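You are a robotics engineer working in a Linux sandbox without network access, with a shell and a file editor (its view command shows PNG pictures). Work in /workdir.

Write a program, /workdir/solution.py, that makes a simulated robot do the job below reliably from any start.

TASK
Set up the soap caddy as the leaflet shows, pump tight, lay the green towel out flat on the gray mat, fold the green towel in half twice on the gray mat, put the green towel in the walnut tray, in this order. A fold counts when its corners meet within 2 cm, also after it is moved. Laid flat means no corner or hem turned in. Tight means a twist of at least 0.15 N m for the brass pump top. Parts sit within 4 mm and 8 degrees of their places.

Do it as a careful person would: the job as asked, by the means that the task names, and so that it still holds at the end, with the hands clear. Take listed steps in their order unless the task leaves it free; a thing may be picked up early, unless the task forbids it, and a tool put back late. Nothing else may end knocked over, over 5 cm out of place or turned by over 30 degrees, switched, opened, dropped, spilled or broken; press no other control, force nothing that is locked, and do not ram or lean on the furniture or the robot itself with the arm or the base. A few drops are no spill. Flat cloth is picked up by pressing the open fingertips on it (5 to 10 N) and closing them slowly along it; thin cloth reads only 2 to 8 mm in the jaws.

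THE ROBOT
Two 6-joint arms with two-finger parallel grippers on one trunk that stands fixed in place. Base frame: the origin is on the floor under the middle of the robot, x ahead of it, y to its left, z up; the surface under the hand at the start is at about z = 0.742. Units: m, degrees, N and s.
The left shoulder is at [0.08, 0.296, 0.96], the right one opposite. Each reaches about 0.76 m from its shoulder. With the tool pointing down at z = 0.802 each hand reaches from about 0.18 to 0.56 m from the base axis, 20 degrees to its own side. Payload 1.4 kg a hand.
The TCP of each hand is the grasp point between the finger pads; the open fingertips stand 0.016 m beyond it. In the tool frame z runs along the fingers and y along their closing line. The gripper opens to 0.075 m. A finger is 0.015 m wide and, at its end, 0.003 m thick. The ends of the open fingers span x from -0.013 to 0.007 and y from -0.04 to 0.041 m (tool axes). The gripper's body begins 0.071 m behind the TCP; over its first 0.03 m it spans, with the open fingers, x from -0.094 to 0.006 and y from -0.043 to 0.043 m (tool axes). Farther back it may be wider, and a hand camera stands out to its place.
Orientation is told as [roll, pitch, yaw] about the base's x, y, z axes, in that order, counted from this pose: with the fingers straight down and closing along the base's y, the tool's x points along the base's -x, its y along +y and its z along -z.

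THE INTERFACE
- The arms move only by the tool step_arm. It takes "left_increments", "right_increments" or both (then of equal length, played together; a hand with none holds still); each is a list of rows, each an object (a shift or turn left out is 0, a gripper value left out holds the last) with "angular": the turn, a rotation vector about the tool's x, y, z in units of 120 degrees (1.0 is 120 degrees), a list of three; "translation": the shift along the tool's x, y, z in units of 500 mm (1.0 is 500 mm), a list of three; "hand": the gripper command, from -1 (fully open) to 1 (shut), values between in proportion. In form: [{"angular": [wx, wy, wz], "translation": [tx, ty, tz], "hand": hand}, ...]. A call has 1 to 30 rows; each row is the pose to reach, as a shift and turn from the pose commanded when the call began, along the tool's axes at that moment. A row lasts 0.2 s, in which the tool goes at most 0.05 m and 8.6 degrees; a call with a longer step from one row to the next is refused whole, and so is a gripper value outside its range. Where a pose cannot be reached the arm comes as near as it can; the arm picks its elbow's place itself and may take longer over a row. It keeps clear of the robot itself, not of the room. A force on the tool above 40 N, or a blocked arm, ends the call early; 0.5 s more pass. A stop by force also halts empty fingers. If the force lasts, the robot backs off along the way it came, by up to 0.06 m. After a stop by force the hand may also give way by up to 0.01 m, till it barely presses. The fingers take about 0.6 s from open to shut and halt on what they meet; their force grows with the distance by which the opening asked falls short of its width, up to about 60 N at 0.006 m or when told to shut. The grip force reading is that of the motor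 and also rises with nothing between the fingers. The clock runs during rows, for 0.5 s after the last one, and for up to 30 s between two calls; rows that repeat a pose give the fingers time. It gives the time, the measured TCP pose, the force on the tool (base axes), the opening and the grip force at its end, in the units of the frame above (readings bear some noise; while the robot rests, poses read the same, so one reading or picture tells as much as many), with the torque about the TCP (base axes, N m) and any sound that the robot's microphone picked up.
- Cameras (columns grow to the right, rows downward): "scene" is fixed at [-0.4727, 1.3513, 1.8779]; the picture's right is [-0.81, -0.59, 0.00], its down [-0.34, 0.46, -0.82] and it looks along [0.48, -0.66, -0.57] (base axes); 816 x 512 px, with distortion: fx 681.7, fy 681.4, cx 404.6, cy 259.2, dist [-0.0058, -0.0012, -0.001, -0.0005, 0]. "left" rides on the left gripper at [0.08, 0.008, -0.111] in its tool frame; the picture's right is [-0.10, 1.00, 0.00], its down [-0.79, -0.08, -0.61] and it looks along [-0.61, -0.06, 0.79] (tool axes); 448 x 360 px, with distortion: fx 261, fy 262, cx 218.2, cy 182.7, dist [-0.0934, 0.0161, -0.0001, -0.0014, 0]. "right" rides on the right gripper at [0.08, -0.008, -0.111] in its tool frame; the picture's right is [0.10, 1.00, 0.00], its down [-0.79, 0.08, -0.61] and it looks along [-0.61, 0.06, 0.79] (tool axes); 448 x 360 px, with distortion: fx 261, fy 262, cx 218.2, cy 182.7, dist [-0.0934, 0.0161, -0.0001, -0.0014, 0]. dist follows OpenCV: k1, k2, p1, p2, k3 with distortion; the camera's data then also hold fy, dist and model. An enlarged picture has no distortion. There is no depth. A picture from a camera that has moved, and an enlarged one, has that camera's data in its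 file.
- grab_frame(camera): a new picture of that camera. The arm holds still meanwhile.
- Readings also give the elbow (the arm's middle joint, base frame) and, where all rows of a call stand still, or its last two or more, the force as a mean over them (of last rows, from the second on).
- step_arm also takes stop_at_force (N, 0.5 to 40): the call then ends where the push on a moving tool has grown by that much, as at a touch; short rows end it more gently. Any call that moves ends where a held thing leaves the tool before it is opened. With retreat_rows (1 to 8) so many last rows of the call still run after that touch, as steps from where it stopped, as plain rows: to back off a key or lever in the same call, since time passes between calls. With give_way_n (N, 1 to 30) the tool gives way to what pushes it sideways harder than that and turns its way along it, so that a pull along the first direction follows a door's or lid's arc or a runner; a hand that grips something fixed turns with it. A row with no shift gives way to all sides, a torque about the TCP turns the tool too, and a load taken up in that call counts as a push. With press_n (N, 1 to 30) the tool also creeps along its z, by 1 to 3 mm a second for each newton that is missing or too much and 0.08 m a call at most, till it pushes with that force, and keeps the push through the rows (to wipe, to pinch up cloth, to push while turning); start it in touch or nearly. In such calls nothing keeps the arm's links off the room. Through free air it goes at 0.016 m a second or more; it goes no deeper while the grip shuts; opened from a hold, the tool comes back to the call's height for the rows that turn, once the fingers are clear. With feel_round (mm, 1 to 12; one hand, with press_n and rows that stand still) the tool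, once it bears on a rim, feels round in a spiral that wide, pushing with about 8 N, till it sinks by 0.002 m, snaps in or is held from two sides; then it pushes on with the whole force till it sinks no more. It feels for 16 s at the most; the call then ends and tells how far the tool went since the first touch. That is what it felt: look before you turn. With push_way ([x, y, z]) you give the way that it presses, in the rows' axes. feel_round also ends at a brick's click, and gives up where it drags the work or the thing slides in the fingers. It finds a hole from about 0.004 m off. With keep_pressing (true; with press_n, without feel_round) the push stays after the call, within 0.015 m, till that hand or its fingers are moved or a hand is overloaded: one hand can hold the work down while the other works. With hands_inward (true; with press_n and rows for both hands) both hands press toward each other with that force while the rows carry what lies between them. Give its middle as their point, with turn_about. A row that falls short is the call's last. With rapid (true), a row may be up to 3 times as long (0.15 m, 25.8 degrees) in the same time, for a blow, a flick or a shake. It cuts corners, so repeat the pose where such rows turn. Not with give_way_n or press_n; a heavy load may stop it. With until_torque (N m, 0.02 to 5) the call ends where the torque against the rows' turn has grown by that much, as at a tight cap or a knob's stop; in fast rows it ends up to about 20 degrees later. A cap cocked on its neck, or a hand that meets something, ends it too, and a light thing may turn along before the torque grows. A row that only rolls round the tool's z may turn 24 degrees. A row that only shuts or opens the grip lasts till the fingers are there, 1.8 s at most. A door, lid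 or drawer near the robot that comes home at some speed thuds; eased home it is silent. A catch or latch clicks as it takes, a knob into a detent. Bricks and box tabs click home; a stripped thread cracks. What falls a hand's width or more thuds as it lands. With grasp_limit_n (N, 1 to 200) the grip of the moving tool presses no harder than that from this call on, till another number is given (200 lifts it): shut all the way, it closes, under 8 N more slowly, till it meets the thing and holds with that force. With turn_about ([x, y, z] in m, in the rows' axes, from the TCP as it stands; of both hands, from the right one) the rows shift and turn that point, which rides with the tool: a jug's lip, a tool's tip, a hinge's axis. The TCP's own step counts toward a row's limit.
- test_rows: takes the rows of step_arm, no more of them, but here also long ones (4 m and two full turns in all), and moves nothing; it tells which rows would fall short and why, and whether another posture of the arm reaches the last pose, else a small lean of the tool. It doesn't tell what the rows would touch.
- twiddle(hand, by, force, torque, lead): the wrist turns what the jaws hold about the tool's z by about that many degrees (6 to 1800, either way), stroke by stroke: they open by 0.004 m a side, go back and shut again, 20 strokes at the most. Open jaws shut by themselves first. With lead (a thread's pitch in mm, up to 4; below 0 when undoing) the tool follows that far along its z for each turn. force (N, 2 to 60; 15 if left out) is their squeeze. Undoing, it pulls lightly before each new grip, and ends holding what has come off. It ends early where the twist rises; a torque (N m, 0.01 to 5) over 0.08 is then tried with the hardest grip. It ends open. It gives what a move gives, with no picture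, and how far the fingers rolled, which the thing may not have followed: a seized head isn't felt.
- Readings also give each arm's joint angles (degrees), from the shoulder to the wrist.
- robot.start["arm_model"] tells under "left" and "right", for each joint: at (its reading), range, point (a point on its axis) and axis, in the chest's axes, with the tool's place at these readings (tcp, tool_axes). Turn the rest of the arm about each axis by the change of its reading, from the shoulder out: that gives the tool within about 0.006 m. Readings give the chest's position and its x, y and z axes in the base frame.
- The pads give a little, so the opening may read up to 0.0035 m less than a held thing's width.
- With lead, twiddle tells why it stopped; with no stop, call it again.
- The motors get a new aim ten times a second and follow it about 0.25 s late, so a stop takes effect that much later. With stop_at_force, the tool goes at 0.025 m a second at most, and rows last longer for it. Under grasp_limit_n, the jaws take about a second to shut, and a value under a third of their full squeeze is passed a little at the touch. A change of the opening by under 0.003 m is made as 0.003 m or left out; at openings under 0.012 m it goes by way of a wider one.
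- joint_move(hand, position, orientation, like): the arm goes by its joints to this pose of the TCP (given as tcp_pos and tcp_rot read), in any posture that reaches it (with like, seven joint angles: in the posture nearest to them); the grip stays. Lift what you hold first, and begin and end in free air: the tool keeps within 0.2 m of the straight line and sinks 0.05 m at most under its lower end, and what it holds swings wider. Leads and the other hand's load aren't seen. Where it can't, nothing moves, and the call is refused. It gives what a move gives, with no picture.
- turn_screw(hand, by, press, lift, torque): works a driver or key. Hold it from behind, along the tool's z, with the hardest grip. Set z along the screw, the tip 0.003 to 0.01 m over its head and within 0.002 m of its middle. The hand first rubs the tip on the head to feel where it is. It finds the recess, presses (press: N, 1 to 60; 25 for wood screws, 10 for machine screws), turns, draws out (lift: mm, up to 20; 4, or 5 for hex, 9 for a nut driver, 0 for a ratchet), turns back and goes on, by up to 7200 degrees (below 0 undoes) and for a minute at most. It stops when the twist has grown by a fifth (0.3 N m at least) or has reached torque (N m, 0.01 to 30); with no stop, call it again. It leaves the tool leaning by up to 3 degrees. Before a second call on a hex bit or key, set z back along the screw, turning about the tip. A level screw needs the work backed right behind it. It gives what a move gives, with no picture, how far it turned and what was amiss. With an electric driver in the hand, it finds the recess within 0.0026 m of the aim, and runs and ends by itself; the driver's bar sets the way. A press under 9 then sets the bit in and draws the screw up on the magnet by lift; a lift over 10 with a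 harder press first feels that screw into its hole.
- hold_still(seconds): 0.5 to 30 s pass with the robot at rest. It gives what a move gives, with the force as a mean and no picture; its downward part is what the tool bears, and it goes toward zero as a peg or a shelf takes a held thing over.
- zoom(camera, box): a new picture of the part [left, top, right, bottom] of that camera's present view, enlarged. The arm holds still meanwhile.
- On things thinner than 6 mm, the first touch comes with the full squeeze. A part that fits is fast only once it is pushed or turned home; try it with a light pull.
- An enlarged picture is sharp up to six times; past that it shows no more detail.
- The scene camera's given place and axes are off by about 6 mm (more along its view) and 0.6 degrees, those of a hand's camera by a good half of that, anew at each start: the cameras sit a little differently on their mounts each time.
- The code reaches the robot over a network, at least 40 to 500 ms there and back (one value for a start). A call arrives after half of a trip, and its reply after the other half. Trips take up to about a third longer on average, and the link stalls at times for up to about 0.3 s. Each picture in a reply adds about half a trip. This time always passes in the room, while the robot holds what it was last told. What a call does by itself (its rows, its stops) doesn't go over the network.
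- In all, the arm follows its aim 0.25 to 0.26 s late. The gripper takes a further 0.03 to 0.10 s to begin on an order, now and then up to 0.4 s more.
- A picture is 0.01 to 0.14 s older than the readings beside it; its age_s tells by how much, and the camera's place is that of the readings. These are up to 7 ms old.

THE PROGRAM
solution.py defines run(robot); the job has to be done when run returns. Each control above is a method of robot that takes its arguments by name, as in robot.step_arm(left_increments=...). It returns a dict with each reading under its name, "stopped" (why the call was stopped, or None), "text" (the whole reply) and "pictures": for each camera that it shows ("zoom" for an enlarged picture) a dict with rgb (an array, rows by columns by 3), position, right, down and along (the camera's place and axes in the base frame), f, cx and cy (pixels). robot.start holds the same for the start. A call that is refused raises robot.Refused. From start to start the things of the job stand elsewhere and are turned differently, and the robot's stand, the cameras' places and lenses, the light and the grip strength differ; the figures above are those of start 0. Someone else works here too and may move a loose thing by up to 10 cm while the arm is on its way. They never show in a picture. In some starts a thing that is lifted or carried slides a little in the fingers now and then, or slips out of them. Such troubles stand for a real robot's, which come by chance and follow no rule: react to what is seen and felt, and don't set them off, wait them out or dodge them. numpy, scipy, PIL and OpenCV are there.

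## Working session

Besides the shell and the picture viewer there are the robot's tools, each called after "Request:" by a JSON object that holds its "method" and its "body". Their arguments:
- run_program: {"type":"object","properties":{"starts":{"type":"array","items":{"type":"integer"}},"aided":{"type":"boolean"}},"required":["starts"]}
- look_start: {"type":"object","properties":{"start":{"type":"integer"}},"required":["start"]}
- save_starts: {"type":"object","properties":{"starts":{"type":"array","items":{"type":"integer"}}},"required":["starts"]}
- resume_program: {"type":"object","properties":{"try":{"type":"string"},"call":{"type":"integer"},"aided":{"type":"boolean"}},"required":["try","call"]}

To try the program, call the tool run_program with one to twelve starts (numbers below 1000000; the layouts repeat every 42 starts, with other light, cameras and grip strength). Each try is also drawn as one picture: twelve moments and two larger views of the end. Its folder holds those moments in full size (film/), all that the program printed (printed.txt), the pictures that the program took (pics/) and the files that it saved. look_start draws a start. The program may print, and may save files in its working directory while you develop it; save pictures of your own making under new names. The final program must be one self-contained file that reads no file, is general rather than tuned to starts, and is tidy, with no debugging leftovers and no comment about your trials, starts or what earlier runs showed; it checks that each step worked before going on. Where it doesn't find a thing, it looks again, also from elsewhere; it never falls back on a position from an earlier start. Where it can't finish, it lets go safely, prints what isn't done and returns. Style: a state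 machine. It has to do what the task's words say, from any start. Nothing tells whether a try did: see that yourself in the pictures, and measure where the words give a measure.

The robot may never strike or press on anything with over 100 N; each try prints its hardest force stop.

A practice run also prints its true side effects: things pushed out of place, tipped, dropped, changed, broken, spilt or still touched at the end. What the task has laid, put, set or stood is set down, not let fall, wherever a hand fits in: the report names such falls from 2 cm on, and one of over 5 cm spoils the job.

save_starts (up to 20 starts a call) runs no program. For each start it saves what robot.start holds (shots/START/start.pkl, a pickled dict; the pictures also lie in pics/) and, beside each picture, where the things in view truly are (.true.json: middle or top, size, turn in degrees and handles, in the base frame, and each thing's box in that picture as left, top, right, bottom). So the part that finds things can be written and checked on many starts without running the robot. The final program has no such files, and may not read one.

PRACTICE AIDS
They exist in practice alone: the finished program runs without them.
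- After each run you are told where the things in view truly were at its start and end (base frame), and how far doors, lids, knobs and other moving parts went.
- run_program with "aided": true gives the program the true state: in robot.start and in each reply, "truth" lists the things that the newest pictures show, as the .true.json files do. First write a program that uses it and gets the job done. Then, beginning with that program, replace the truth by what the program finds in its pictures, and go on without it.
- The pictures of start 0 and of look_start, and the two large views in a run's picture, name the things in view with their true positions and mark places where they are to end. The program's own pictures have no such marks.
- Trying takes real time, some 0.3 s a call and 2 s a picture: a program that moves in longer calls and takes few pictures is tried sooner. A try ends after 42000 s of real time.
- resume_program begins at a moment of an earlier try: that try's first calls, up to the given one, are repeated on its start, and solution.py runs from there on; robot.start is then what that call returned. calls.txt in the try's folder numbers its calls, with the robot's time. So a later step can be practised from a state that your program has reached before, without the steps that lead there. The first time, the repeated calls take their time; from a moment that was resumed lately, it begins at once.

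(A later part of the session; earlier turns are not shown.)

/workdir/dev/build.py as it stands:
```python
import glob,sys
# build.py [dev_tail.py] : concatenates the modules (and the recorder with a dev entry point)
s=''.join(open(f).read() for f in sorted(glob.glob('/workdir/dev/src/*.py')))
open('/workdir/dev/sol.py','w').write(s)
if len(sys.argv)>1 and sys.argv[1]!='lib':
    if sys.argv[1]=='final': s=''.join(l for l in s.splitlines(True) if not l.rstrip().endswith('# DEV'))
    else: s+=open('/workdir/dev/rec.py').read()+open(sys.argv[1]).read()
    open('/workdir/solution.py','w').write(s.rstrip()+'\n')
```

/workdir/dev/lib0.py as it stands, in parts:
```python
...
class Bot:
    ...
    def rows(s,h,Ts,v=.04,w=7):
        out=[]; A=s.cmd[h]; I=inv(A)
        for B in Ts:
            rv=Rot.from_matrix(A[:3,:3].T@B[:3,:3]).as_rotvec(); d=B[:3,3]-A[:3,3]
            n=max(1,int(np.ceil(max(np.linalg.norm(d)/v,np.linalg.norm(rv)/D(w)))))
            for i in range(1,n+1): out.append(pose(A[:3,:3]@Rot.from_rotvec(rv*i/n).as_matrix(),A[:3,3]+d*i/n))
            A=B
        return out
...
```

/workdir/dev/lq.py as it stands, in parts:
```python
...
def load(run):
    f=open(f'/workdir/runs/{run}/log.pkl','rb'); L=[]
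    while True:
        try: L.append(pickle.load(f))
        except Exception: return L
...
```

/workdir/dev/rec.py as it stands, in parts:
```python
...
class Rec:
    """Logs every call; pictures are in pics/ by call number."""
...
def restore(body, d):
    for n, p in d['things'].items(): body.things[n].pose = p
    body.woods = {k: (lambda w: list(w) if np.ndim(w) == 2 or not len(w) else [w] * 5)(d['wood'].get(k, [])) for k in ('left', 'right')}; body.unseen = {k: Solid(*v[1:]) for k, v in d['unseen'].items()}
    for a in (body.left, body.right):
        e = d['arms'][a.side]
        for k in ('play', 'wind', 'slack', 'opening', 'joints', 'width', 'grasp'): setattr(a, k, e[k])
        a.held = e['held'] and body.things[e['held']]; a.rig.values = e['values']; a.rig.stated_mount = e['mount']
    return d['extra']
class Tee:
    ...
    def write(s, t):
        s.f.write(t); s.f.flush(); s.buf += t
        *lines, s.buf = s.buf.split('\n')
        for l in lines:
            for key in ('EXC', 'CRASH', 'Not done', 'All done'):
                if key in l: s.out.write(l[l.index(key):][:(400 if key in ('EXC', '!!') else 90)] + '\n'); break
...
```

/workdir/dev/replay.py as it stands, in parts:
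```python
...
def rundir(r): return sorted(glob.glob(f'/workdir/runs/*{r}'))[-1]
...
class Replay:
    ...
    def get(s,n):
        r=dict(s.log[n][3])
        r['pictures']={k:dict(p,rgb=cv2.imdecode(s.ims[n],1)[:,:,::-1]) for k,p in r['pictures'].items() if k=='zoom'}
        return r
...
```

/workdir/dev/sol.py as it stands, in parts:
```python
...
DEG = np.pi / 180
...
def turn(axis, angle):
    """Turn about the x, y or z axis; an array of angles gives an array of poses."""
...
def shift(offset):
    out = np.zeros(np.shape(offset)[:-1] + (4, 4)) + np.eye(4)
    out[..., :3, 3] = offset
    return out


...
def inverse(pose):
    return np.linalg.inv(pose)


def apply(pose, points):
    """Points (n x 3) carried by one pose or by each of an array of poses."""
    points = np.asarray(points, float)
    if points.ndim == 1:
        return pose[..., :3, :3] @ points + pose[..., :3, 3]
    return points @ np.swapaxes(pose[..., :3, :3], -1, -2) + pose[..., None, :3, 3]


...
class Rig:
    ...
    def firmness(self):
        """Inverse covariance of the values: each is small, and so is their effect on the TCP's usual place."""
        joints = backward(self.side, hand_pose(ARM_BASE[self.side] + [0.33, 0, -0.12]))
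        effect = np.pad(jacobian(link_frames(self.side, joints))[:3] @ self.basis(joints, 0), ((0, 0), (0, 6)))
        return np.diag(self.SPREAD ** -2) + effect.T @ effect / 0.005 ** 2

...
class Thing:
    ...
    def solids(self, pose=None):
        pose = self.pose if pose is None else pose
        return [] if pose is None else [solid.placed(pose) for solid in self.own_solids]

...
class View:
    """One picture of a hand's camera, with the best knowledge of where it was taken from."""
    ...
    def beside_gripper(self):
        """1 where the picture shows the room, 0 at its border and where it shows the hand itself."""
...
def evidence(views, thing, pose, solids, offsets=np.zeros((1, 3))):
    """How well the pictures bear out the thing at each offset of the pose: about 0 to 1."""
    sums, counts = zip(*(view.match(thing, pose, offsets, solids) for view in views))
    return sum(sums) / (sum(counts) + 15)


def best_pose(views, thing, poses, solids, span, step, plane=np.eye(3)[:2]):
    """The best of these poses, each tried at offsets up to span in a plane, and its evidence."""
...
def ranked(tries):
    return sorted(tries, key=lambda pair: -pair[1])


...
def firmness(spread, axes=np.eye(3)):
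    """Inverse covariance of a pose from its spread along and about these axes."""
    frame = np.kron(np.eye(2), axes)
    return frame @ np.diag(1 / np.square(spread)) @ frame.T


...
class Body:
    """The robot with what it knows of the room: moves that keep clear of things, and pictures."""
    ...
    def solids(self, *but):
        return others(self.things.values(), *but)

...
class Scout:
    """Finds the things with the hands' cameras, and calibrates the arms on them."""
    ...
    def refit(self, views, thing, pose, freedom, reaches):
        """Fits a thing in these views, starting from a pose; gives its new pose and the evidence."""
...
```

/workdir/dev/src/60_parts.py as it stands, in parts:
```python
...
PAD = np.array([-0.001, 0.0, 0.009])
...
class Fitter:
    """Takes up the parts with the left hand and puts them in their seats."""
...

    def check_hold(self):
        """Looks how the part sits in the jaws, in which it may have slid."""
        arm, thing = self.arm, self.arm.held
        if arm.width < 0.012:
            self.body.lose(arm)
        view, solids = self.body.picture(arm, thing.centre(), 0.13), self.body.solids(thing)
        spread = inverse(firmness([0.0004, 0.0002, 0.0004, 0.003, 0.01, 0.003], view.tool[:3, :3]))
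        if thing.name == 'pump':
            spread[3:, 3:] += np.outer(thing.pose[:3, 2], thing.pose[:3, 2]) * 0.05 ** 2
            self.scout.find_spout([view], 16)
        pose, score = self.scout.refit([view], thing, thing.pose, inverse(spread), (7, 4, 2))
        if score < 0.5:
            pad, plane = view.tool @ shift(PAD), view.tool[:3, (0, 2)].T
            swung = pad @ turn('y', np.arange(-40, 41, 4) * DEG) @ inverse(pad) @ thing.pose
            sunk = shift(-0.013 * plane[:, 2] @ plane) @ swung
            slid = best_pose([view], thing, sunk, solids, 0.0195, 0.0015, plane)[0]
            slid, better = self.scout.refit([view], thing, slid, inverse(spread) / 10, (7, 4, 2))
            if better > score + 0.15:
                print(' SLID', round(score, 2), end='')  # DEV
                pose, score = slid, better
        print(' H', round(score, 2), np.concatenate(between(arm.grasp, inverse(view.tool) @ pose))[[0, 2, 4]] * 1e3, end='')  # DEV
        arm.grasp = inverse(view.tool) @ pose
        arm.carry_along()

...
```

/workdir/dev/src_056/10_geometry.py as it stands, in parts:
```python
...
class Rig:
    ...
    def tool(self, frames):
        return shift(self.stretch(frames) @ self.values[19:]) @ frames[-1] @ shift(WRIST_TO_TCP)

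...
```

```bash
cd /workdir/dev; python build.py lib; cat > sl.py <<'E'
# replays the slid-search of logged check_hold fits with old and new search windows
from replay import *
import re
def fits(run):
    f=open(rundir(run)+'/fits.pkl','rb'); out=[]
    while True:
        try: out.append(pickle.load(f))
        except Exception: return out
for d in sorted(glob.glob('/workdir/runs/0[5-8]*')):
    run=os.path.basename(d)
    if run<'057' or not os.path.exists(d+'/out.txt') or 'SLID' not in open(d+'/out.txt').read() or not os.path.exists(d+'/ims.pkl') or run[:3] in('081',): continue
    F=fits(run); R=Replay(run); by={}
    for e in F: by.setdefault(e[0],[]).append(e)
    cps=sorted(int(re.findall(r'cp_(\d+)',f)[0]) for f in glob.glob(d+'/cp_*.pkl'))
    for n,es in by.items():
        if len(es)!=2 or n not in R.log: continue
        prev=max(k for k in R.log if k<n and R.log[k][1]!='zoom'); rows=R.log[prev][2].get('left_increments')
        if not rows or rows[-1]['hand']<.99: continue
        A,B=es[0][5],es[1][5]; names=[k for k in A if A[k] is not None and np.abs(A[k]-B[k]).max()>1e-6]
        if len(names)!=1: continue
        name=names[0]; rec=Rec(R); body=Body(rec); restore(body,pickle.load(open(d+'/cp_%d.pkl'%max(c for c in cps if c<n),'rb')))
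        for k in A: body.things[k].pose=A[k]
        arm=body.left; arm.held=None; arm.width=es[0][4]; r=R.get(n)
        v=View(r['pictures']['zoom'],arm,body.woods['left']); v.tool,v.camera=es[0][2],es[0][3]; v.eye=v.camera[:3,3]; v.free=v.beside_gripper(); v.n=n
        g=[t for t in r.get('truth') or [] if t['name'].endswith({'pump':'top'}.get(name,name))]
        t=body.things[name]; arm.held=t; sc=Scout(body); solids=body.solids(t)
        s0=evidence([v],t,t.pose,solids)[0]
        spread = inverse(firmness([0.0004, 0.0002, 0.0004, 0.003, 0.01, 0.003], v.tool[:3, :3]))
        pad, plane = v.tool @ shift(PAD), v.tool[:3, (0, 2)].T
        swung = pad @ turn('y', np.arange(-40, 41, 4) * DEG) @ inverse(pad) @ t.pose
        so=evidence([v],t,B[name],solids)[0]
        if so<s0+.12 and s0>.25: continue
        p=best_pose([v], t, shift(-0.013 * plane[:, 2] @ plane) @ swung, solids, 0.0195, 0.0015, plane)[0]
        p,s=sc.refit([v],t,p,inverse(spread)/10,(7,4,2))
        if max(s,so)<s0+.15: continue
        f=lambda P:'%s t%.0f'%(((apply(P,t.middle)-g[0]['centre'])*1e3).round() if g else '',np.arccos(min(1,abs(P[2,2])))/DEG)
        print(run,n,name,'true tilt',g and g[0].get('tilt'),'| was %.2f'%s0,f(t.pose),'| old %.2f'%so,f(B[name]),'| new %.2f'%s,f(p),flush=True)
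E
timeout 560 python sl.py
```

```text
057_start50 139 pump true tilt 6 | was 0.34 [ 4.  1. -4.] t0 | old 0.50 [ 3.  1. -5.] t9 | new 0.46 [ 4.  1. -5.] t10
057_start54 381 candle true tilt 0 | was 0.22 [-2.  1. 27.] t1 | old 0.73 [-2.  1.  2.] t1 | new 0.73 [-1.  1.  1.] t1
057_start79 390 dish true tilt 0 | was 0.18 [-4.  1. 30.] t0 | old 0.55 [2. 1. 3.] t15 | new 0.57 [2. 1. 2.] t12
064_start257 53 pump true tilt 102 | was 0.15 [16. -2.  4.] t78 | old 0.72 [ 3. -4.  4.] t78 | new 0.71 [ 5. -3.  3.] t78
064_start271 251 pump true tilt 132 | was 0.18 [-4. -4. -6.] t63 | old 0.34 [-6. -5. -6.] t58 | new 0.31 [-2. -1. -8.] t59
066_start304 54 bottle true tilt 1 | was 0.30 [4. 0. 5.] t0 | old 0.50 [3. 1. 2.] t0 | new 0.52 [3. 0. 0.] t0
066_start304 244 candle true tilt 0 | was 0.22 [ 6.  2. 29.] t0 | old 0.74 [ 3. -0.  0.] t2 | new 0.74 [ 3. -0. -0.] t2
066_start304 285 candle true tilt 4 | was 0.44 [ 2. -0. -1.] t1 | old 0.60 [ 3.  2. -1.] t7 | new 0.60 [ 3.  2. -1.] t2
066_start304 293 candle true tilt 5 | was 0.15 [ 2. -1.  2.] t0 | old 0.43 [ 2.  0. -2.] t4 | new 0.41 [  4.   3. -18.] t21
066_start305 56 bottle true tilt 1 | was 0.29 [3. 0. 3.] t1 | old 0.53 [ 2.  0. -0.] t0 | new 0.53 [2. 1. 1.] t1
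066_start305 97 pump true tilt 101 | was 0.17 [3. 1. 0.] t79 | old 0.42 [ 1.  6. -6.] t84 | new 0.27 [ 3.  4. -7.] t74
066_start305 100 pump true tilt 18 | was 0.14 [ 5. -4. -6.] t0 | old 0.58 [ 2.  0. -2.] t18 | new 0.55 [ 2. -0. -0.] t17
077_start329 263 candle true tilt 0 | was 0.26 [ 4.  1. 22.] t0 | old 0.73 [ 4.  1. -1.] t2 | new 0.73 [ 4.  1. -1.] t1
077_start330 62 bottle true tilt 2 | was 0.16 [ 3. -0.  6.] t0 | old 0.45 [  5.  -1. -14.] t7 | new 0.46 [ 4. -0. -1.] t1
077_start339 227 candle true tilt 2 | was 0.33 [-0. -0.  4.] t0 | old 0.64 [ 3. -0. -3.] t2 | new 0.62 [ 2. -0. -2.] t1
077_start366 194 pump true tilt 5 | was 0.32 [-4.  3. -2.] t12 | old 0.51 [-3.  3. -3.] t6 | new 0.47 [-3.  2. -4.] t9
077_start368 126 pump true tilt 8 | was 0.33 [-1. -9. -5.] t2 | old 0.65 [ 4.  0. -2.] t7 | new 0.65 [ 4.  0. -2.] t7
082_start420 51 bottle true tilt 1 | was 0.14 [2. 4. 1.] t0 | old 0.27 [-1.  0.  6.] t4 | new 0.30 [0. 1. 1.] t1
082_start420 53 bottle true tilt 2 | was 0.21 [ 4. -0.  0.] t0 | old 0.36 [-0.  3.  2.] t4 | new 0.36 [-0.  1.  3.] t3
082_start422 55 bottle true tilt 1 | was 0.42 [ 2. -3.  1.] t1 | old 0.56 [ 1. -3.  2.] t2 | new 0.58 [ 1. -3.  2.] t1
082_start422 257 soap true tilt 0 | was 0.10 [ 2. -5.  0.] t0 | old 0.25 [-2. -2.  8.] t12 | new 0.31 [-1. -4.  1.] t3
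082_start441 135 candle true tilt 0 | was 0.21 [ 2. -1. 31.] t0 | old 0.64 [-1. -0.  5.] t5 | new 0.75 [ 2. -2. -0.] t1
082_start454 73 bottle true tilt 0 | was 0.12 [23.  8. 30.] t1 | old 0.47 [40. 13. 52.] t32 | new 0.56 [18.  7.  4.] t1
084_start455 54 bottle true tilt 1 | was 0.14 [ 5.  4. 26.] t0 | old 0.58 [19. 17. 49.] t32 | new 0.53 [3. 2. 3.] t0
084_start455 120 pump true tilt 101 | was 0.32 [3. 1. 1.] t81 | old 0.48 [ 2.  2. -1.] t81 | new 0.46 [ 1.  2. -1.] t81
084_start455 215 candle true tilt 0 | was 0.25 [ 5.  1. 23.] t0 | old 0.72 [ 5.  1. -2.] t3 | new 0.73 [ 5.  1. -2.] t3
084_start456 62 bottle true tilt 1 | was 0.14 [ 2.  0. 20.] t1 | old 0.48 [1. 0. 2.] t1 | new 0.49 [1. 0. 2.] t1
084_start456 234 candle true tilt 0 | was 0.20 [ 2.  1. 19.] t0 | old 0.61 [ 4.  2. -3.] t6 | new 0.60 [ 4.  2. -4.] t7
```

```bash
cd /workdir/dev; python - <<'E'
p='src/60_parts.py'; s=open(p).read()
old=s[s.index("            sunk = shift(-0.013"):s.index("            if better > score + 0.15:")]
new="""            starts = [best_pose([view], thing, shift(-sunk * plane[:, 2] @ plane) @ swung, solids, span, span / 12,
                                plane)[0] for sunk, span in ((0, 0.012), (0.015, 0.018))]
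            slid, better = ranked([self.scout.refit([view], thing, start, inverse(spread) / 10, (7, 4, 2))
                                   for start in starts])[0]
"""
s=s.replace(old,new); open(p,'w').write(s)
s=open('sl.py').read()
old=s[s.index("        p=best_pose("):s.index("        if max(s,so)")]
s=s.replace(old,"""        p,s=ranked([sc.refit([v],t,best_pose([v], t, shift(-sunk * plane[:, 2] @ plane) @ swung, solids, span, span/12, plane)[0],inverse(spread)/10,(7,4,2)) for sunk, span in ((0, 0.012), (0.015, 0.018))])[0]
""")
open('sl.py','w').write(s)
E
python build.py lib; timeout 560 python sl.py | cut -d'|' -f1,3,4
```

```text
057_start50 139 pump true tilt 6 | old 0.50 [ 3.  1. -5.] t9 | new 0.46 [ 4.  1. -5.] t10
057_start54 381 candle true tilt 0 | old 0.73 [-2.  1.  2.] t1 | new 0.73 [-1.  1.  1.] t1
057_start79 390 dish true tilt 0 | old 0.55 [2. 1. 3.] t15 | new 0.56 [1. 1. 3.] t9
064_start257 53 pump true tilt 102 | old 0.72 [ 3. -4.  4.] t78 | new 0.71 [ 5. -3.  3.] t78
064_start271 251 pump true tilt 132 | old 0.34 [-6. -5. -6.] t58 | new 0.35 [-11. -10.  -7.] t63
066_start304 54 bottle true tilt 1 | old 0.50 [3. 1. 2.] t0 | new 0.52 [4. 0. 0.] t0
066_start304 244 candle true tilt 0 | old 0.74 [ 3. -0.  0.] t2 | new 0.75 [ 3. -0. -0.] t3
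066_start304 285 candle true tilt 4 | old 0.60 [ 3.  2. -1.] t7 | new 0.60 [ 3.  2. -1.] t2
066_start304 293 candle true tilt 5 | old 0.43 [ 2.  0. -2.] t4 | new 0.44 [  4.   3. -17.] t22
066_start305 56 bottle true tilt 1 | old 0.53 [ 2.  0. -0.] t0 | new 0.53 [2. 1. 0.] t0
066_start305 97 pump true tilt 101 | old 0.42 [ 1.  6. -6.] t84 | new 0.42 [ 3.  3. -5.] t85
066_start305 100 pump true tilt 18 | old 0.58 [ 2.  0. -2.] t18 | new 0.56 [ 2. -0. -1.] t17
077_start329 263 candle true tilt 0 | old 0.73 [ 4.  1. -1.] t2 | new 0.73 [ 4.  1. -1.] t2
077_start330 62 bottle true tilt 2 | old 0.45 [  5.  -1. -14.] t7 | new 0.46 [ 4. -0. -1.] t1
077_start339 227 candle true tilt 2 | old 0.64 [ 3. -0. -3.] t2 | new 0.64 [ 4. -1. -5.] t5
077_start366 194 pump true tilt 5 | old 0.51 [-3.  3. -3.] t6 | new 0.49 [-2.  2. -5.] t9
077_start368 126 pump true tilt 8 | old 0.65 [ 4.  0. -2.] t7 | new 0.65 [ 4. -0. -2.] t7
082_start420 51 bottle true tilt 1 | old 0.27 [-1.  0.  6.] t4 | new 0.30 [0. 1. 0.] t1
082_start420 53 bottle true tilt 2 | old 0.36 [-0.  3.  2.] t4 | new 0.37 [-0.  2.  1.] t4
082_start422 55 bottle true tilt 1 | old 0.56 [ 1. -3.  2.] t2 | new 0.58 [ 1. -3.  2.] t1
082_start422 257 soap true tilt 0 | old 0.25 [-2. -2.  8.] t12 | new 0.30 [-1. -4.  1.] t7
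082_start441 135 candle true tilt 0 | old 0.64 [-1. -0.  5.] t5 | new 0.75 [ 2. -2. -0.] t1
082_start454 73 bottle true tilt 0 | old 0.47 [40. 13. 52.] t32 | new 0.56 [18.  7.  4.] t1
084_start455 54 bottle true tilt 1 | old 0.58 [19. 17. 49.] t32 | new 0.53 [3. 2. 3.] t0
084_start455 120 pump true tilt 101 | old 0.48 [ 2.  2. -1.] t81 | new 0.45 [ 1.  2. -1.] t81
084_start455 215 candle true tilt 0 | old 0.72 [ 5.  1. -2.] t3 | new 0.73 [ 5.  1. -2.] t3
084_start456 62 bottle true tilt 1 | old 0.48 [1. 0. 2.] t1 | new 0.49 [1. 0. 2.] t1
084_start456 234 candle true tilt 0 | old 0.61 [ 4.  2. -3.] t6 | new 0.60 [2. 1. 0.] t1
```

```bash
cd /workdir/dev; python - <<'E'
p='src/60_parts.py'; s=open(p).read()
old=s[s.index("            pad, plane = view.tool @ shift(PAD)"):s.index("            if better > score + 0.15:")]
s=s.replace(old,"            slid, better = self.find_slid(view, inverse(spread) / 10)\n")
s=s.replace("    def check_hold(self):\n",'''    def find_slid(self, view, freedom):
        """The pose of the held part, and the evidence, if it has swung and slid: a little, or else far down."""
        thing, pad, plane = self.arm.held, view.tool @ shift(PAD), view.tool[:3, (0, 2)].T
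        swung, tries = pad @ turn('y', np.arange(-40, 41, 4) * DEG) @ inverse(pad) @ thing.pose, []
        for sunk, span in ((0, 0.012), (0.015, 0.018)):
            poses = shift(-sunk * plane[:, 2] @ plane) @ swung
            start = best_pose([view], thing, poses, self.body.solids(thing), span, span / 12, plane)[0]
            tries.append(self.scout.refit([view], thing, start, freedom, (7, 4, 2)))
        little, far = tries
        return far if far[1] > little[1] + 0.05 else little

    def check_hold(self):
''')
open(p,'w').write(s)
s=open('sl.py').read()
old=s[s.index("        p,s=ranked("):s.index("        if max(s,so)")]
s=s.replace(old,"        p,s=Fitter(body,sc).find_slid(v,inverse(spread)/10)\n")
open('sl.py','w').write(s)
E
python build.py lib; timeout 560 python sl.py | cut -d'|' -f1,4 | grep "293\|330\|454\|455 54\|79 390\|257 53\|456 62"; python build.py final; cd ..; awk 'length>120' solution.py; grep -c DEV solution.py; python -c "import solution"; wc solution.py; cp solution.py dev/final_085.py; cp -r dev/src dev/src_085
```

```text
057_start79 390 dish true tilt 0 | new 0.56 [1. 1. 3.] t9
064_start257 53 pump true tilt 102 | new 0.71 [ 5. -3.  3.] t78
066_start304 293 candle true tilt 5 | new 0.43 [ 3.  1. -2.] t1
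077_start330 62 bottle true tilt 2 | new 0.46 [ 4. -0. -1.] t1
082_start454 73 bottle true tilt 0 | new 0.56 [18.  7.  4.] t1
084_start455 54 bottle true tilt 1 | new 0.53 [3. 2. 3.] t0
084_start456 62 bottle true tilt 1 | new 0.49 [1. 0. 2.] t1
0
  2665  15715 133762 solution.py
```

Request:
{"method": "run_program", "body": {"starts": [462,463,464,465,466,467,468,469,470,471,472,473]}}

```text
start 462: the program ran to its end; ended at 993 s after 525 calls; force stops 0; side effects: none; picture: runs/085_start462/film.png
truly, at the start (base frame, m): square soap bottle middle [0.246, 0.501, 0.785], turned -20.0 degrees; votive candle middle [0.324, 0.486, 0.765], turned -176.0 degrees; soap dish middle [0.208, 0.345, 0.749], turned -14.0 degrees; guest soap middle [0.222, 0.265, 0.751], turned 6.0 degrees; brass pump top middle [0.443, 0.532, 0.755], turned -149.0 degrees; green towel middle [0.533, -0.331, 0.759], its own corners [[0.515, -0.233, 0.743], [0.481, -0.344, 0.743], [0.479, -0.415, 0.763], [0.588, -0.232, 0.743]], 34% lying open; gray mat top [0.355, 0.005, 0.742], turned -90.0 degrees; walnut tray top [0.293, -0.38, 0.746], turned -101.0 degrees; marble soap caddy middle [0.35, 0.31, 0.751], turned -90.0 degrees; pump stand middle [0.399, 0.433, 0.76], turned -90.0 degrees; walnut tray middle [0.293, -0.38, 0.751], turned -101.0 degrees; soap caddy leaflet middle [0.685, 0.189, 0.873], turned -96.0 degrees
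truly, at the end (base frame, m): square soap bottle middle [0.383, 0.344, 0.793], turned -91.0 degrees; votive candle middle [0.384, 0.273, 0.779], turned 154.0 degrees; soap dish middle [0.318, 0.31, 0.765], turned -90.0 degrees; guest soap middle [0.318, 0.309, 0.776], turned -90.0 degrees; brass pump top middle [0.392, 0.343, 0.831], turned -5.0 degrees; green towel middle [0.305, -0.393, 0.758], its own corners [[0.385, -0.324, 0.755], [0.387, -0.321, 0.764], [0.387, -0.337, 0.769], [0.383, -0.327, 0.749]], 27% lying open; gray mat top [0.355, 0.005, 0.742], turned -90.0 degrees; walnut tray top [0.293, -0.38, 0.746], turned -101.0 degrees; marble soap caddy middle [0.35, 0.31, 0.751], turned -90.0 degrees; walnut tray middle [0.293, -0.38, 0.751], turned -101.0 degrees; pump stand middle [0.399, 0.433, 0.76], turned -90.0 degrees; soap caddy leaflet middle [0.685, 0.189, 0.873], turned -96.0 degrees
All done

start 463: the program ran to its end; ended at 912 s after 571 calls; force stops 0; side effects: none; picture: runs/085_start463/film.png
truly, at the start (base frame, m): square soap bottle middle [0.24, 0.562, 0.785], turned -21.0 degrees; votive candle middle [0.496, 0.535, 0.765], turned 24.0 degrees; soap dish middle [0.223, 0.466, 0.749], turned -1.0 degrees; guest soap middle [0.225, 0.319, 0.751], turned -9.0 degrees; brass pump top middle [0.388, 0.576, 0.755], turned 40.0 degrees; green towel middle [0.541, -0.3, 0.759], its own corners [[0.568, -0.215, 0.743], [0.485, -0.288, 0.743], [0.476, -0.343, 0.78], [0.636, -0.223, 0.743]], 33% lying open; gray mat top [0.355, 0.055, 0.742], turned -90.0 degrees; walnut tray top [0.27, -0.325, 0.746], turned -97.0 degrees; pump stand middle [0.399, 0.483, 0.76], turned -90.0 degrees; marble soap caddy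 middle [0.35, 0.36, 0.751], turned -90.0 degrees; walnut tray middle [0.27, -0.325, 0.751], turned -97.0 degrees
truly, at the end (base frame, m): square soap bottle middle [0.383, 0.394, 0.793], turned -91.0 degrees; votive candle middle [0.384, 0.323, 0.779], turned -70.0 degrees; soap dish middle [0.318, 0.36, 0.765], turned -90.0 degrees; guest soap middle [0.317, 0.359, 0.776], turned -91.0 degrees; brass pump top middle [0.375, 0.391, 0.831], turned -161.0 degrees; green towel middle [0.274, -0.33, 0.758], its own corners [[0.345, -0.252, 0.754], [0.345, -0.25, 0.763], [0.349, -0.264, 0.769], [0.344, -0.255, 0.749]], 26% lying open; gray mat top [0.355, 0.055, 0.742], turned -90.0 degrees; marble soap caddy middle [0.35, 0.36, 0.751], turned -90.0 degrees; walnut tray middle [0.27, -0.325, 0.751], turned -97.0 degrees; pump stand middle [0.399, 0.483, 0.76], turned -90.0 degrees; soap caddy leaflet middle [0.659, 0.269, 0.873], turned -82.0 degrees
All done

start 464: the program ran to its end; ended at 1100 s after 706 calls; force stops 0; side effects: none; picture: runs/085_start464/film.png
truly, at the start (base frame, m): square soap bottle middle [0.558, 0.449, 0.785], turned -113.0 degrees; votive candle middle [0.386, 0.5, 0.765], turned 49.0 degrees; soap dish middle [0.296, 0.512, 0.749], turned -178.0 degrees; guest soap middle [0.265, 0.345, 0.751], turned 9.0 degrees; brass pump top middle [0.537, 0.58, 0.755], turned -14.0 degrees; green towel middle [0.565, -0.304, 0.76], its own corners [[0.577, -0.208, 0.743], [0.514, -0.298, 0.743], [0.47, -0.414, 0.761], [0.648, -0.229, 0.743]], 36% lying open; gray mat top [0.405, 0.055, 0.742], turned -90.0 degrees; walnut tray top [0.352, -0.334, 0.746], turned -107.0 degrees; pump stand middle [0.474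, 0.529, 0.76], turned -98.0 degrees; marble soap caddy middle [0.4, 0.36, 0.751], turned -90.0 degrees; walnut tray middle [0.352, -0.334, 0.751], turned -107.0 degrees
truly, at the end (base frame, m): square soap bottle middle [0.433, 0.394, 0.793], turned -91.0 degrees; votive candle middle [0.433, 0.323, 0.779], turned 13.0 degrees; soap dish middle [0.368, 0.36, 0.765], turned 90.0 degrees; guest soap middle [0.367, 0.358, 0.776], turned 89.0 degrees; brass pump top middle [0.424, 0.394, 0.831], turned -180.0 degrees; green towel middle [0.358, -0.338, 0.758], its own corners [[0.443, -0.279, 0.754], [0.446, -0.27, 0.763], [0.445, -0.285, 0.769], [0.441, -0.283, 0.749]], 27% lying open; gray mat top [0.405, 0.055, 0.742], turned -90.0 degrees; walnut tray top [0.352, -0.334, 0.746], turned -107.0 degrees; walnut tray middle [0.352, -0.334, 0.751], turned -107.0 degrees; marble soap caddy middle [0.4, 0.36, 0.751], turned -90.0 degrees; pump stand middle [0.472, 0.528, 0.76], turned -97.0 degrees; soap caddy leaflet middle [0.728, 0.231, 0.873], turned -96.0 degrees
Setback in "seat the pump": the pump slipped out of the jaws
Setback in "seat the pump": the pump slipped out of the jaws
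Setback in "seat the soap": the soap has moved
Setback in "seat the soap": the soap slipped out of the jaws
All done

start 465: the program ran to its end; ended at 1070 s after 616 calls; force stops 0; side effects: none; picture: runs/085_start465/film.png
truly, at the start (base frame, m): square soap bottle middle [0.317, 0.604, 0.785], turned -43.0 degrees; votive candle middle [0.236, 0.513, 0.765], turned -90.0 degrees; soap dish middle [0.413, 0.559, 0.749], turned -70.0 degrees; guest soap middle [0.205, 0.641, 0.751], turned 151.0 degrees; brass pump top middle [0.533, 0.527, 0.784], turned -17.0 degrees; green towel middle [0.538, -0.296, 0.76], its own corners [[0.531, -0.191, 0.743], [0.48, -0.298, 0.743], [0.46, -0.419, 0.774], [0.618, -0.216, 0.745]], 38% lying open; gray mat top [0.355, 0.105, 0.742], turned -90.0 degrees; walnut tray top [0.301, -0.278, 0.746], turned -105.0 degrees; marble soap caddy middle [0.35, 0.41, 0.751], turned -90.0 degrees; walnut tray middle [0.301, -0.278, 0.751], turned -105.0 degrees; pump stand middle [0.524, 0.53, 0.76], turned -107.0 degrees; soap caddy leaflet middle [0.664, 0.21, 0.873], turned -77.0 degrees
truly, at the end (base frame, m): square soap bottle middle [0.384, 0.444, 0.793], turned -90.0 degrees; votive candle middle [0.383, 0.373, 0.779], turned -128.0 degrees; soap dish middle [0.318, 0.411, 0.765], turned 90.0 degrees; guest soap middle [0.319, 0.41, 0.776], turned 90.0 degrees; brass pump top middle [0.39, 0.45, 0.831], turned 44.0 degrees; green towel middle [0.311, -0.286, 0.758], its own corners [[0.397, -0.234, 0.767], [0.396, -0.226, 0.749], [0.396, -0.225, 0.755], [0.4, -0.222, 0.764]], 27% lying open; gray mat top [0.355, 0.105, 0.742], turned -90.0 degrees; walnut tray top [0.301, -0.278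, 0.746], turned -105.0 degrees; walnut tray middle [0.301, -0.278, 0.751], turned -105.0 degrees; marble soap caddy middle [0.35, 0.41, 0.751], turned -90.0 degrees; pump stand middle [0.515, 0.523, 0.76], turned -107.0 degrees; soap caddy leaflet middle [0.664, 0.21, 0.873], turned -77.0 degrees
All done

start 466: the program ran to its end; ended at 838 s after 551 calls; force stops 0; side effects: none; picture: runs/085_start466/film.png
truly, at the start (base frame, m): square soap bottle middle [0.349, 0.62, 0.785], turned 114.0 degrees; votive candle middle [0.246, 0.445, 0.765], turned -106.0 degrees; soap dish middle [0.336, 0.527, 0.749], turned 6.0 degrees; guest soap middle [0.263, 0.375, 0.751], turned -1.0 degrees; brass pump top middle [0.55, 0.603, 0.755], turned -77.0 degrees; green towel middle [0.556, -0.275, 0.763], its own corners [[0.581, -0.181, 0.743], [0.505, -0.261, 0.743], [0.453, -0.378, 0.771], [0.63, -0.212, 0.743]], 34% lying open; gray mat top [0.405, 0.105, 0.742], turned -90.0 degrees; walnut tray top [0.311, -0.254, 0.746], turned -87.0 degrees; pump stand middle [0.449, 0.533, 0.76], turned -90.0 degrees; marble soap caddy middle [0.4, 0.41, 0.751], turned -90.0 degrees; walnut tray middle [0.311, -0.254, 0.751], turned -87.0 degrees
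truly, at the end (base frame, m): square soap bottle middle [0.433, 0.444, 0.793], turned 89.0 degrees; votive candle middle [0.432, 0.373, 0.779], turned -145.0 degrees; soap dish middle [0.368, 0.41, 0.765], turned -90.0 degrees; guest soap middle [0.366, 0.409, 0.776], turned -90.0 degrees; brass pump top middle [0.442, 0.444, 0.831], turned 1.0 degrees; green towel middle [0.314, -0.26, 0.758], its own corners [[0.368, -0.171, 0.755], [0.373, -0.17, 0.766], [0.378, -0.182, 0.767], [0.367, -0.171, 0.749]], 27% lying open; gray mat top [0.405, 0.105, 0.742], turned -90.0 degrees; walnut tray top [0.311, -0.254, 0.746], turned -87.0 degrees; walnut tray middle [0.311, -0.254, 0.751], turned -87.0 degrees; marble soap caddy middle [0.4, 0.41, 0.751], turned -90.0 degrees; pump stand middle [0.449, 0.533, 0.76], turned -90.0 degrees; soap caddy leaflet middle [0.718, 0.323, 0.873], turned -90.0 degrees
All done

start 467: the program ran to its end; ended at 1486 s after 845 calls; force stops 0; side effects: none; picture: runs/085_start467/film.png
truly, at the start (base frame, m): square soap bottle middle [0.437, 0.489, 0.785], turned 96.0 degrees; votive candle middle [0.353, 0.336, 0.765], turned -108.0 degrees; soap dish middle [0.349, 0.428, 0.749], turned 1.0 degrees; guest soap middle [0.365, 0.246, 0.751], turned 7.0 degrees; brass pump top middle [0.701, 0.358, 0.755], turned -171.0 degrees; green towel middle [0.707, -0.348, 0.759], its own corners [[0.738, -0.268, 0.743], [0.652, -0.336, 0.743], [0.642, -0.389, 0.78], [0.781, -0.262, 0.743]], 32% lying open; gray mat top [0.505, 0.005, 0.742], turned -90.0 degrees; walnut tray top [0.417, -0.347, 0.746], turned -83.0 degrees; marble soap caddy middle [0.5, 0.31, 0.751], turned -90.0 degrees; pump stand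 middle [0.549, 0.433, 0.76], turned -90.0 degrees; walnut tray middle [0.417, -0.347, 0.751], turned -83.0 degrees
truly, at the end (base frame, m): square soap bottle middle [0.533, 0.344, 0.793], turned 89.0 degrees; votive candle middle [0.533, 0.273, 0.779], turned -138.0 degrees; soap dish middle [0.468, 0.31, 0.765], turned -90.0 degrees; guest soap middle [0.468, 0.309, 0.776], turned -90.0 degrees; brass pump top middle [0.529, 0.336, 0.831], turned -119.0 degrees; green towel middle [0.418, -0.353, 0.759], its own corners [[0.458, -0.258, 0.749], [0.466, -0.265, 0.775], [0.456, -0.253, 0.762], [0.461, -0.258, 0.757]], 26% lying open; gray mat top [0.505, 0.005, 0.742], turned -90.0 degrees; walnut tray top [0.417, -0.347, 0.746], turned -83.0 degrees; walnut tray middle [0.417, -0.347, 0.751], turned -83.0 degrees; marble soap caddy middle [0.5, 0.31, 0.751], turned -90.0 degrees; pump stand middle [0.549, 0.433, 0.76], turned -90.0 degrees
Setback in "shake the towel out": the towel hangs in a lump
All done

start 468: the program ran to its end; ended at 1422 s after 809 calls; force stops 0; side effects: none; picture: runs/085_start468/film.png
truly, at the start (base frame, m): square soap bottle middle [0.59, 0.431, 0.785], turned 78.0 degrees; votive candle middle [0.354, 0.499, 0.765], turned -143.0 degrees; soap dish middle [0.449, 0.487, 0.749], turned -90.0 degrees; guest soap middle [0.304, 0.243, 0.751], turned 4.0 degrees; brass pump top middle [0.604, 0.356, 0.755], turned 89.0 degrees; green towel middle [0.676, -0.356, 0.758], its own corners [[0.65, -0.27, 0.743], [0.625, -0.376, 0.743], [0.637, -0.465, 0.767], [0.745, -0.248, 0.743]], 34% lying open; gray mat top [0.455, -0.045, 0.742], turned -90.0 degrees; walnut tray top [0.397, -0.414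, 0.746], turned -88.0 degrees; pump stand middle [0.499, 0.383, 0.76], turned -90.0 degrees; marble soap caddy middle [0.45, 0.26, 0.751], turned -90.0 degrees; walnut tray middle [0.397, -0.414, 0.751], turned -88.0 degrees
truly, at the end (base frame, m): square soap bottle middle [0.483, 0.294, 0.793], turned 89.0 degrees; votive candle middle [0.483, 0.223, 0.779], turned 156.0 degrees; soap dish middle [0.418, 0.26, 0.765], turned 90.0 degrees; guest soap middle [0.417, 0.259, 0.776], turned -90.0 degrees; brass pump top middle [0.475, 0.29, 0.831], turned -153.0 degrees; green towel middle [0.404, -0.422, 0.758], its own corners [[0.468, -0.347, 0.766], [0.462, -0.338, 0.749], [0.463, -0.337, 0.755], [0.466, -0.332, 0.76]], 27% lying open; gray mat top [0.455, -0.045, 0.742], turned -90.0 degrees; walnut tray top [0.397, -0.414, 0.746], turned -88.0 degrees; marble soap caddy middle [0.45, 0.26, 0.751], turned -90.0 degrees; walnut tray middle [0.397, -0.414, 0.751], turned -88.0 degrees; pump stand middle [0.499, 0.383, 0.76], turned -90.0 degrees
Setback in "seat the dish": the dish has moved
Setback in "seat the soap": the soap slipped out of the jaws
Setback in "seat the soap": no way to take the soap
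All done

start 469: the program ran to its end; ended at 1590 s after 920 calls; force stops 0; side effects: none; picture: runs/085_start469/film.png
truly, at the start (base frame, m): square soap bottle middle [0.35, 0.591, 0.785], turned 141.0 degrees; votive candle middle [0.368, 0.501, 0.765], turned 34.0 degrees; soap dish middle [0.609, 0.463, 0.749], turned -26.0 degrees; guest soap middle [0.278, 0.317, 0.751], turned 11.0 degrees; brass pump top middle [0.532, 0.561, 0.755], turned 84.0 degrees; green towel middle [0.551, -0.354, 0.759], its own corners [[0.558, -0.259, 0.743], [0.459, -0.334, 0.77], [0.477, -0.442, 0.745], [0.64, -0.27, 0.743]], 38% lying open; gray mat top [0.405, 0.055, 0.742], turned -90.0 degrees; walnut tray top [0.375, -0.311, 0.746], turned -90.0 degrees; pump stand middle [0.449, 0.483, 0.76], turned -90.0 degrees; marble soap caddy middle [0.4, 0.36, 0.751], turned -90.0 degrees; walnut tray middle [0.375, -0.311, 0.751], turned -90.0 degrees
truly, at the end (base frame, m): square soap bottle middle [0.433, 0.394, 0.793], turned 89.0 degrees; votive candle middle [0.433, 0.322, 0.779], turned -24.0 degrees; soap dish middle [0.368, 0.36, 0.765], turned -90.0 degrees; guest soap middle [0.369, 0.36, 0.776], turned -90.0 degrees; brass pump top middle [0.441, 0.39, 0.831], turned -27.0 degrees; green towel middle [0.374, -0.31, 0.76], its own corners [[0.436, -0.224, 0.761], [0.429, -0.225, 0.755], [0.435, -0.226, 0.749], [0.436, -0.228, 0.769]], 25% lying open; gray mat top [0.405, 0.055, 0.742], turned -90.0 degrees; walnut tray top [0.375, -0.311, 0.746], turned -90.0 degrees; walnut tray middle [0.375, -0.311, 0.751], turned -90.0 degrees; marble soap caddy middle [0.4, 0.36, 0.751], turned -90.0 degrees; pump stand middle [0.449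, 0.483, 0.76], turned -90.0 degrees; soap caddy leaflet middle [0.72, 0.178, 0.873], turned -91.0 degrees
All done

start 470: the program ran to its end; ended at 948 s after 566 calls; force stops 0; side effects: none; picture: runs/085_start470/film.png
truly, at the start (base frame, m): square soap bottle middle [0.229, 0.538, 0.785], turned 28.0 degrees; votive candle middle [0.473, 0.274, 0.765], turned 50.0 degrees; soap dish middle [0.22, 0.403, 0.749], turned 9.0 degrees; guest soap middle [0.22, 0.306, 0.751], turned -3.0 degrees; brass pump top middle [0.513, 0.38, 0.755], turned -4.0 degrees; green towel middle [0.505, -0.375, 0.759], its own corners [[0.527, -0.296, 0.743], [0.451, -0.368, 0.743], [0.441, -0.436, 0.769], [0.601, -0.3, 0.743]], 31% lying open; gray mat top [0.355, 0.005, 0.742], turned -90.0 degrees; walnut tray top [0.29, -0.381, 0.746], turned -78.0 degrees; pump stand middle [0.399, 0.433, 0.76], turned -90.0 degrees; marble soap caddy middle [0.35, 0.31, 0.751], turned -90.0 degrees; walnut tray middle [0.29, -0.381, 0.751], turned -78.0 degrees
truly, at the end (base frame, m): square soap bottle middle [0.383, 0.344, 0.793], turned -1.0 degrees; votive candle middle [0.384, 0.273, 0.779], turned 23.0 degrees; soap dish middle [0.317, 0.31, 0.765], turned -90.0 degrees; guest soap middle [0.316, 0.31, 0.776], turned -91.0 degrees; brass pump top middle [0.392, 0.344, 0.831], turned 1.0 degrees; green towel middle [0.293, -0.38, 0.759], its own corners [[0.331, -0.281, 0.762], [0.333, -0.282, 0.756], [0.337, -0.286, 0.749], [0.327, -0.287, 0.769]], 26% lying open; gray mat top [0.355, 0.005, 0.742], turned -90.0 degrees; walnut tray top [0.29, -0.381, 0.746], turned -78.0 degrees; marble soap caddy middle [0.35, 0.31, 0.751], turned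 -90.0 degrees; walnut tray middle [0.29, -0.381, 0.751], turned -78.0 degrees; pump stand middle [0.399, 0.433, 0.76], turned -90.0 degrees; soap caddy leaflet middle [0.667, 0.19, 0.873], turned -94.0 degrees
All done

start 471: the program ran to its end; ended at 859 s after 620 calls; force stops 0; side effects: none; picture: runs/085_start471/film.png
truly, at the start (base frame, m): square soap bottle middle [0.284, 0.532, 0.785], turned 97.0 degrees; votive candle middle [0.537, 0.582, 0.765], turned 111.0 degrees; soap dish middle [0.207, 0.407, 0.749], turned -7.0 degrees; guest soap middle [0.229, 0.332, 0.751], turned -1.0 degrees; brass pump top middle [0.562, 0.42, 0.755], turned -134.0 degrees; green towel middle [0.539, -0.334, 0.758], its own corners [[0.501, -0.247, 0.743], [0.488, -0.357, 0.743], [0.515, -0.427, 0.761], [0.577, -0.224, 0.743]], 34% lying open; gray mat top [0.355, 0.055, 0.742], turned -90.0 degrees; pump stand middle [0.399, 0.483, 0.76], turned -90.0 degrees; marble soap caddy middle [0.35, 0.36, 0.751], turned -90.0 degrees; walnut tray middle [0.296, -0.329, 0.751], turned -89.0 degrees; soap caddy leaflet middle [0.657, 0.119, 0.873], turned -87.0 degrees
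truly, at the end (base frame, m): square soap bottle middle [0.381, 0.394, 0.793], turned 89.0 degrees; votive candle middle [0.382, 0.323, 0.779], turned 143.0 degrees; soap dish middle [0.316, 0.36, 0.765], turned -89.0 degrees; guest soap middle [0.316, 0.359, 0.776], turned -90.0 degrees; brass pump top middle [0.39, 0.392, 0.831], turned -14.0 degrees; green towel middle [0.306, -0.329, 0.758], its own corners [[0.364, -0.253, 0.767], [0.371, -0.248, 0.749], [0.37, -0.247, 0.755], [0.365, -0.238, 0.762]], 26% lying open; gray mat top [0.355, 0.055, 0.742], turned -90.0 degrees; walnut tray top [0.296, -0.329, 0.746], turned -89.0 degrees; marble soap caddy middle [0.349, 0.36, 0.751], turned -89.0 degrees; walnut tray middle [0.296, -0.329, 0.751], turned -89.0 degrees; pump stand middle [0.399, 0.483, 0.76], turned -90.0 degrees; soap caddy leaflet middle [0.657, 0.119, 0.873], turned -87.0 degrees
All done

start 472: the program ran to its end; ended at 1077 s after 661 calls; force stops 0; side effects: none; picture: runs/085_start472/film.png
truly, at the start (base frame, m): square soap bottle middle [0.33, 0.628, 0.785], turned -167.0 degrees; votive candle middle [0.52, 0.59, 0.765], turned -70.0 degrees; soap dish middle [0.221, 0.541, 0.749], turned 107.0 degrees; guest soap middle [0.228, 0.404, 0.751], turned 6.0 degrees; brass pump top middle [0.294, 0.533, 0.755], turned 3.0 degrees; green towel middle [0.573, -0.275, 0.758], its own corners [[0.59, -0.179, 0.743], [0.518, -0.265, 0.743], [0.477, -0.411, 0.747], [0.672, -0.206, 0.743]], 39% lying open; gray mat top [0.355, 0.105, 0.742], turned -90.0 degrees; walnut tray top [0.287, -0.288, 0.746], turned -101.0 degrees; pump stand middle [0.399, 0.533, 0.76], turned -90.0 degrees; marble soap caddy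 middle [0.35, 0.41, 0.751], turned -90.0 degrees; walnut tray middle [0.287, -0.288, 0.751], turned -101.0 degrees
truly, at the end (base frame, m): square soap bottle middle [0.383, 0.444, 0.793], turned 179.0 degrees; votive candle middle [0.383, 0.373, 0.779], turned -71.0 degrees; soap dish middle [0.318, 0.41, 0.765], turned -90.0 degrees; guest soap middle [0.317, 0.409, 0.776], turned -91.0 degrees; brass pump top middle [0.375, 0.44, 0.831], turned -150.0 degrees; green towel middle [0.293, -0.298, 0.758], its own corners [[0.37, -0.224, 0.755], [0.371, -0.223, 0.763], [0.372, -0.24, 0.769], [0.37, -0.225, 0.749]], 27% lying open; gray mat top [0.355, 0.105, 0.742], turned -90.0 degrees; walnut tray top [0.287, -0.288, 0.746], turned -101.0 degrees; walnut tray middle [0.287, -0.288, 0.751], turned -101.0 degrees; marble soap caddy middle [0.35, 0.41, 0.751], turned -90.0 degrees; pump stand middle [0.399, 0.533, 0.76], turned -90.0 degrees; soap caddy leaflet middle [0.638, 0.325, 0.873], turned -91.0 degrees
Setback in "lay the towel flat": the jaws missed the towel
All done

start 473: the program ran to its end; ended at 1087 s after 759 calls; force stops 0; side effects: none; picture: runs/085_start473/film.png
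truly, at the start (base frame, m): square soap bottle middle [0.358, 0.628, 0.785], turned 11.0 degrees; votive candle middle [0.301, 0.439, 0.765], turned -65.0 degrees; soap dish middle [0.307, 0.554, 0.749], turned -1.0 degrees; guest soap middle [0.319, 0.368, 0.751], turned -10.0 degrees; brass pump top middle [0.479, 0.624, 0.755], turned 40.0 degrees; green towel middle [0.613, -0.298, 0.758], its own corners [[0.58, -0.21, 0.743], [0.562, -0.32, 0.743], [0.584, -0.387, 0.762], [0.64, -0.189, 0.743]], 34% lying open; gray mat top [0.455, 0.105, 0.742], turned -90.0 degrees; walnut tray top [0.376, -0.259, 0.746], turned -88.0 degrees; walnut tray middle [0.376, -0.259, 0.751], turned -88.0 degrees; pump stand middle [0.499, 0.533, 0.76], turned -90.0 degrees; marble soap caddy middle [0.45, 0.41, 0.751], turned -90.0 degrees
truly, at the end (base frame, m): square soap bottle middle [0.483, 0.444, 0.793], turned -1.0 degrees; votive candle middle [0.482, 0.373, 0.779], turned -93.0 degrees; soap dish middle [0.417, 0.41, 0.765], turned -90.0 degrees; guest soap middle [0.416, 0.41, 0.776], turned -90.0 degrees; brass pump top middle [0.474, 0.446, 0.831], turned 170.0 degrees; green towel middle [0.38, -0.256, 0.759], its own corners [[0.434, -0.163, 0.759], [0.435, -0.168, 0.754], [0.437, -0.17, 0.749], [0.435, -0.174, 0.772]], 26% lying open; gray mat top [0.455, 0.105, 0.742], turned -90.0 degrees; walnut tray top [0.376, -0.259, 0.746], turned -88.0 degrees; walnut tray middle [0.376, -0.259, 0.751], turned -88.0 degrees; marble soap caddy middle [0.45, 0.41, 0.751], turned -90.0 degrees; pump stand middle [0.499, 0.533, 0.76], turned -90.0 degrees
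Setback in "lay the towel flat": the jaws missed the towel
All done
```

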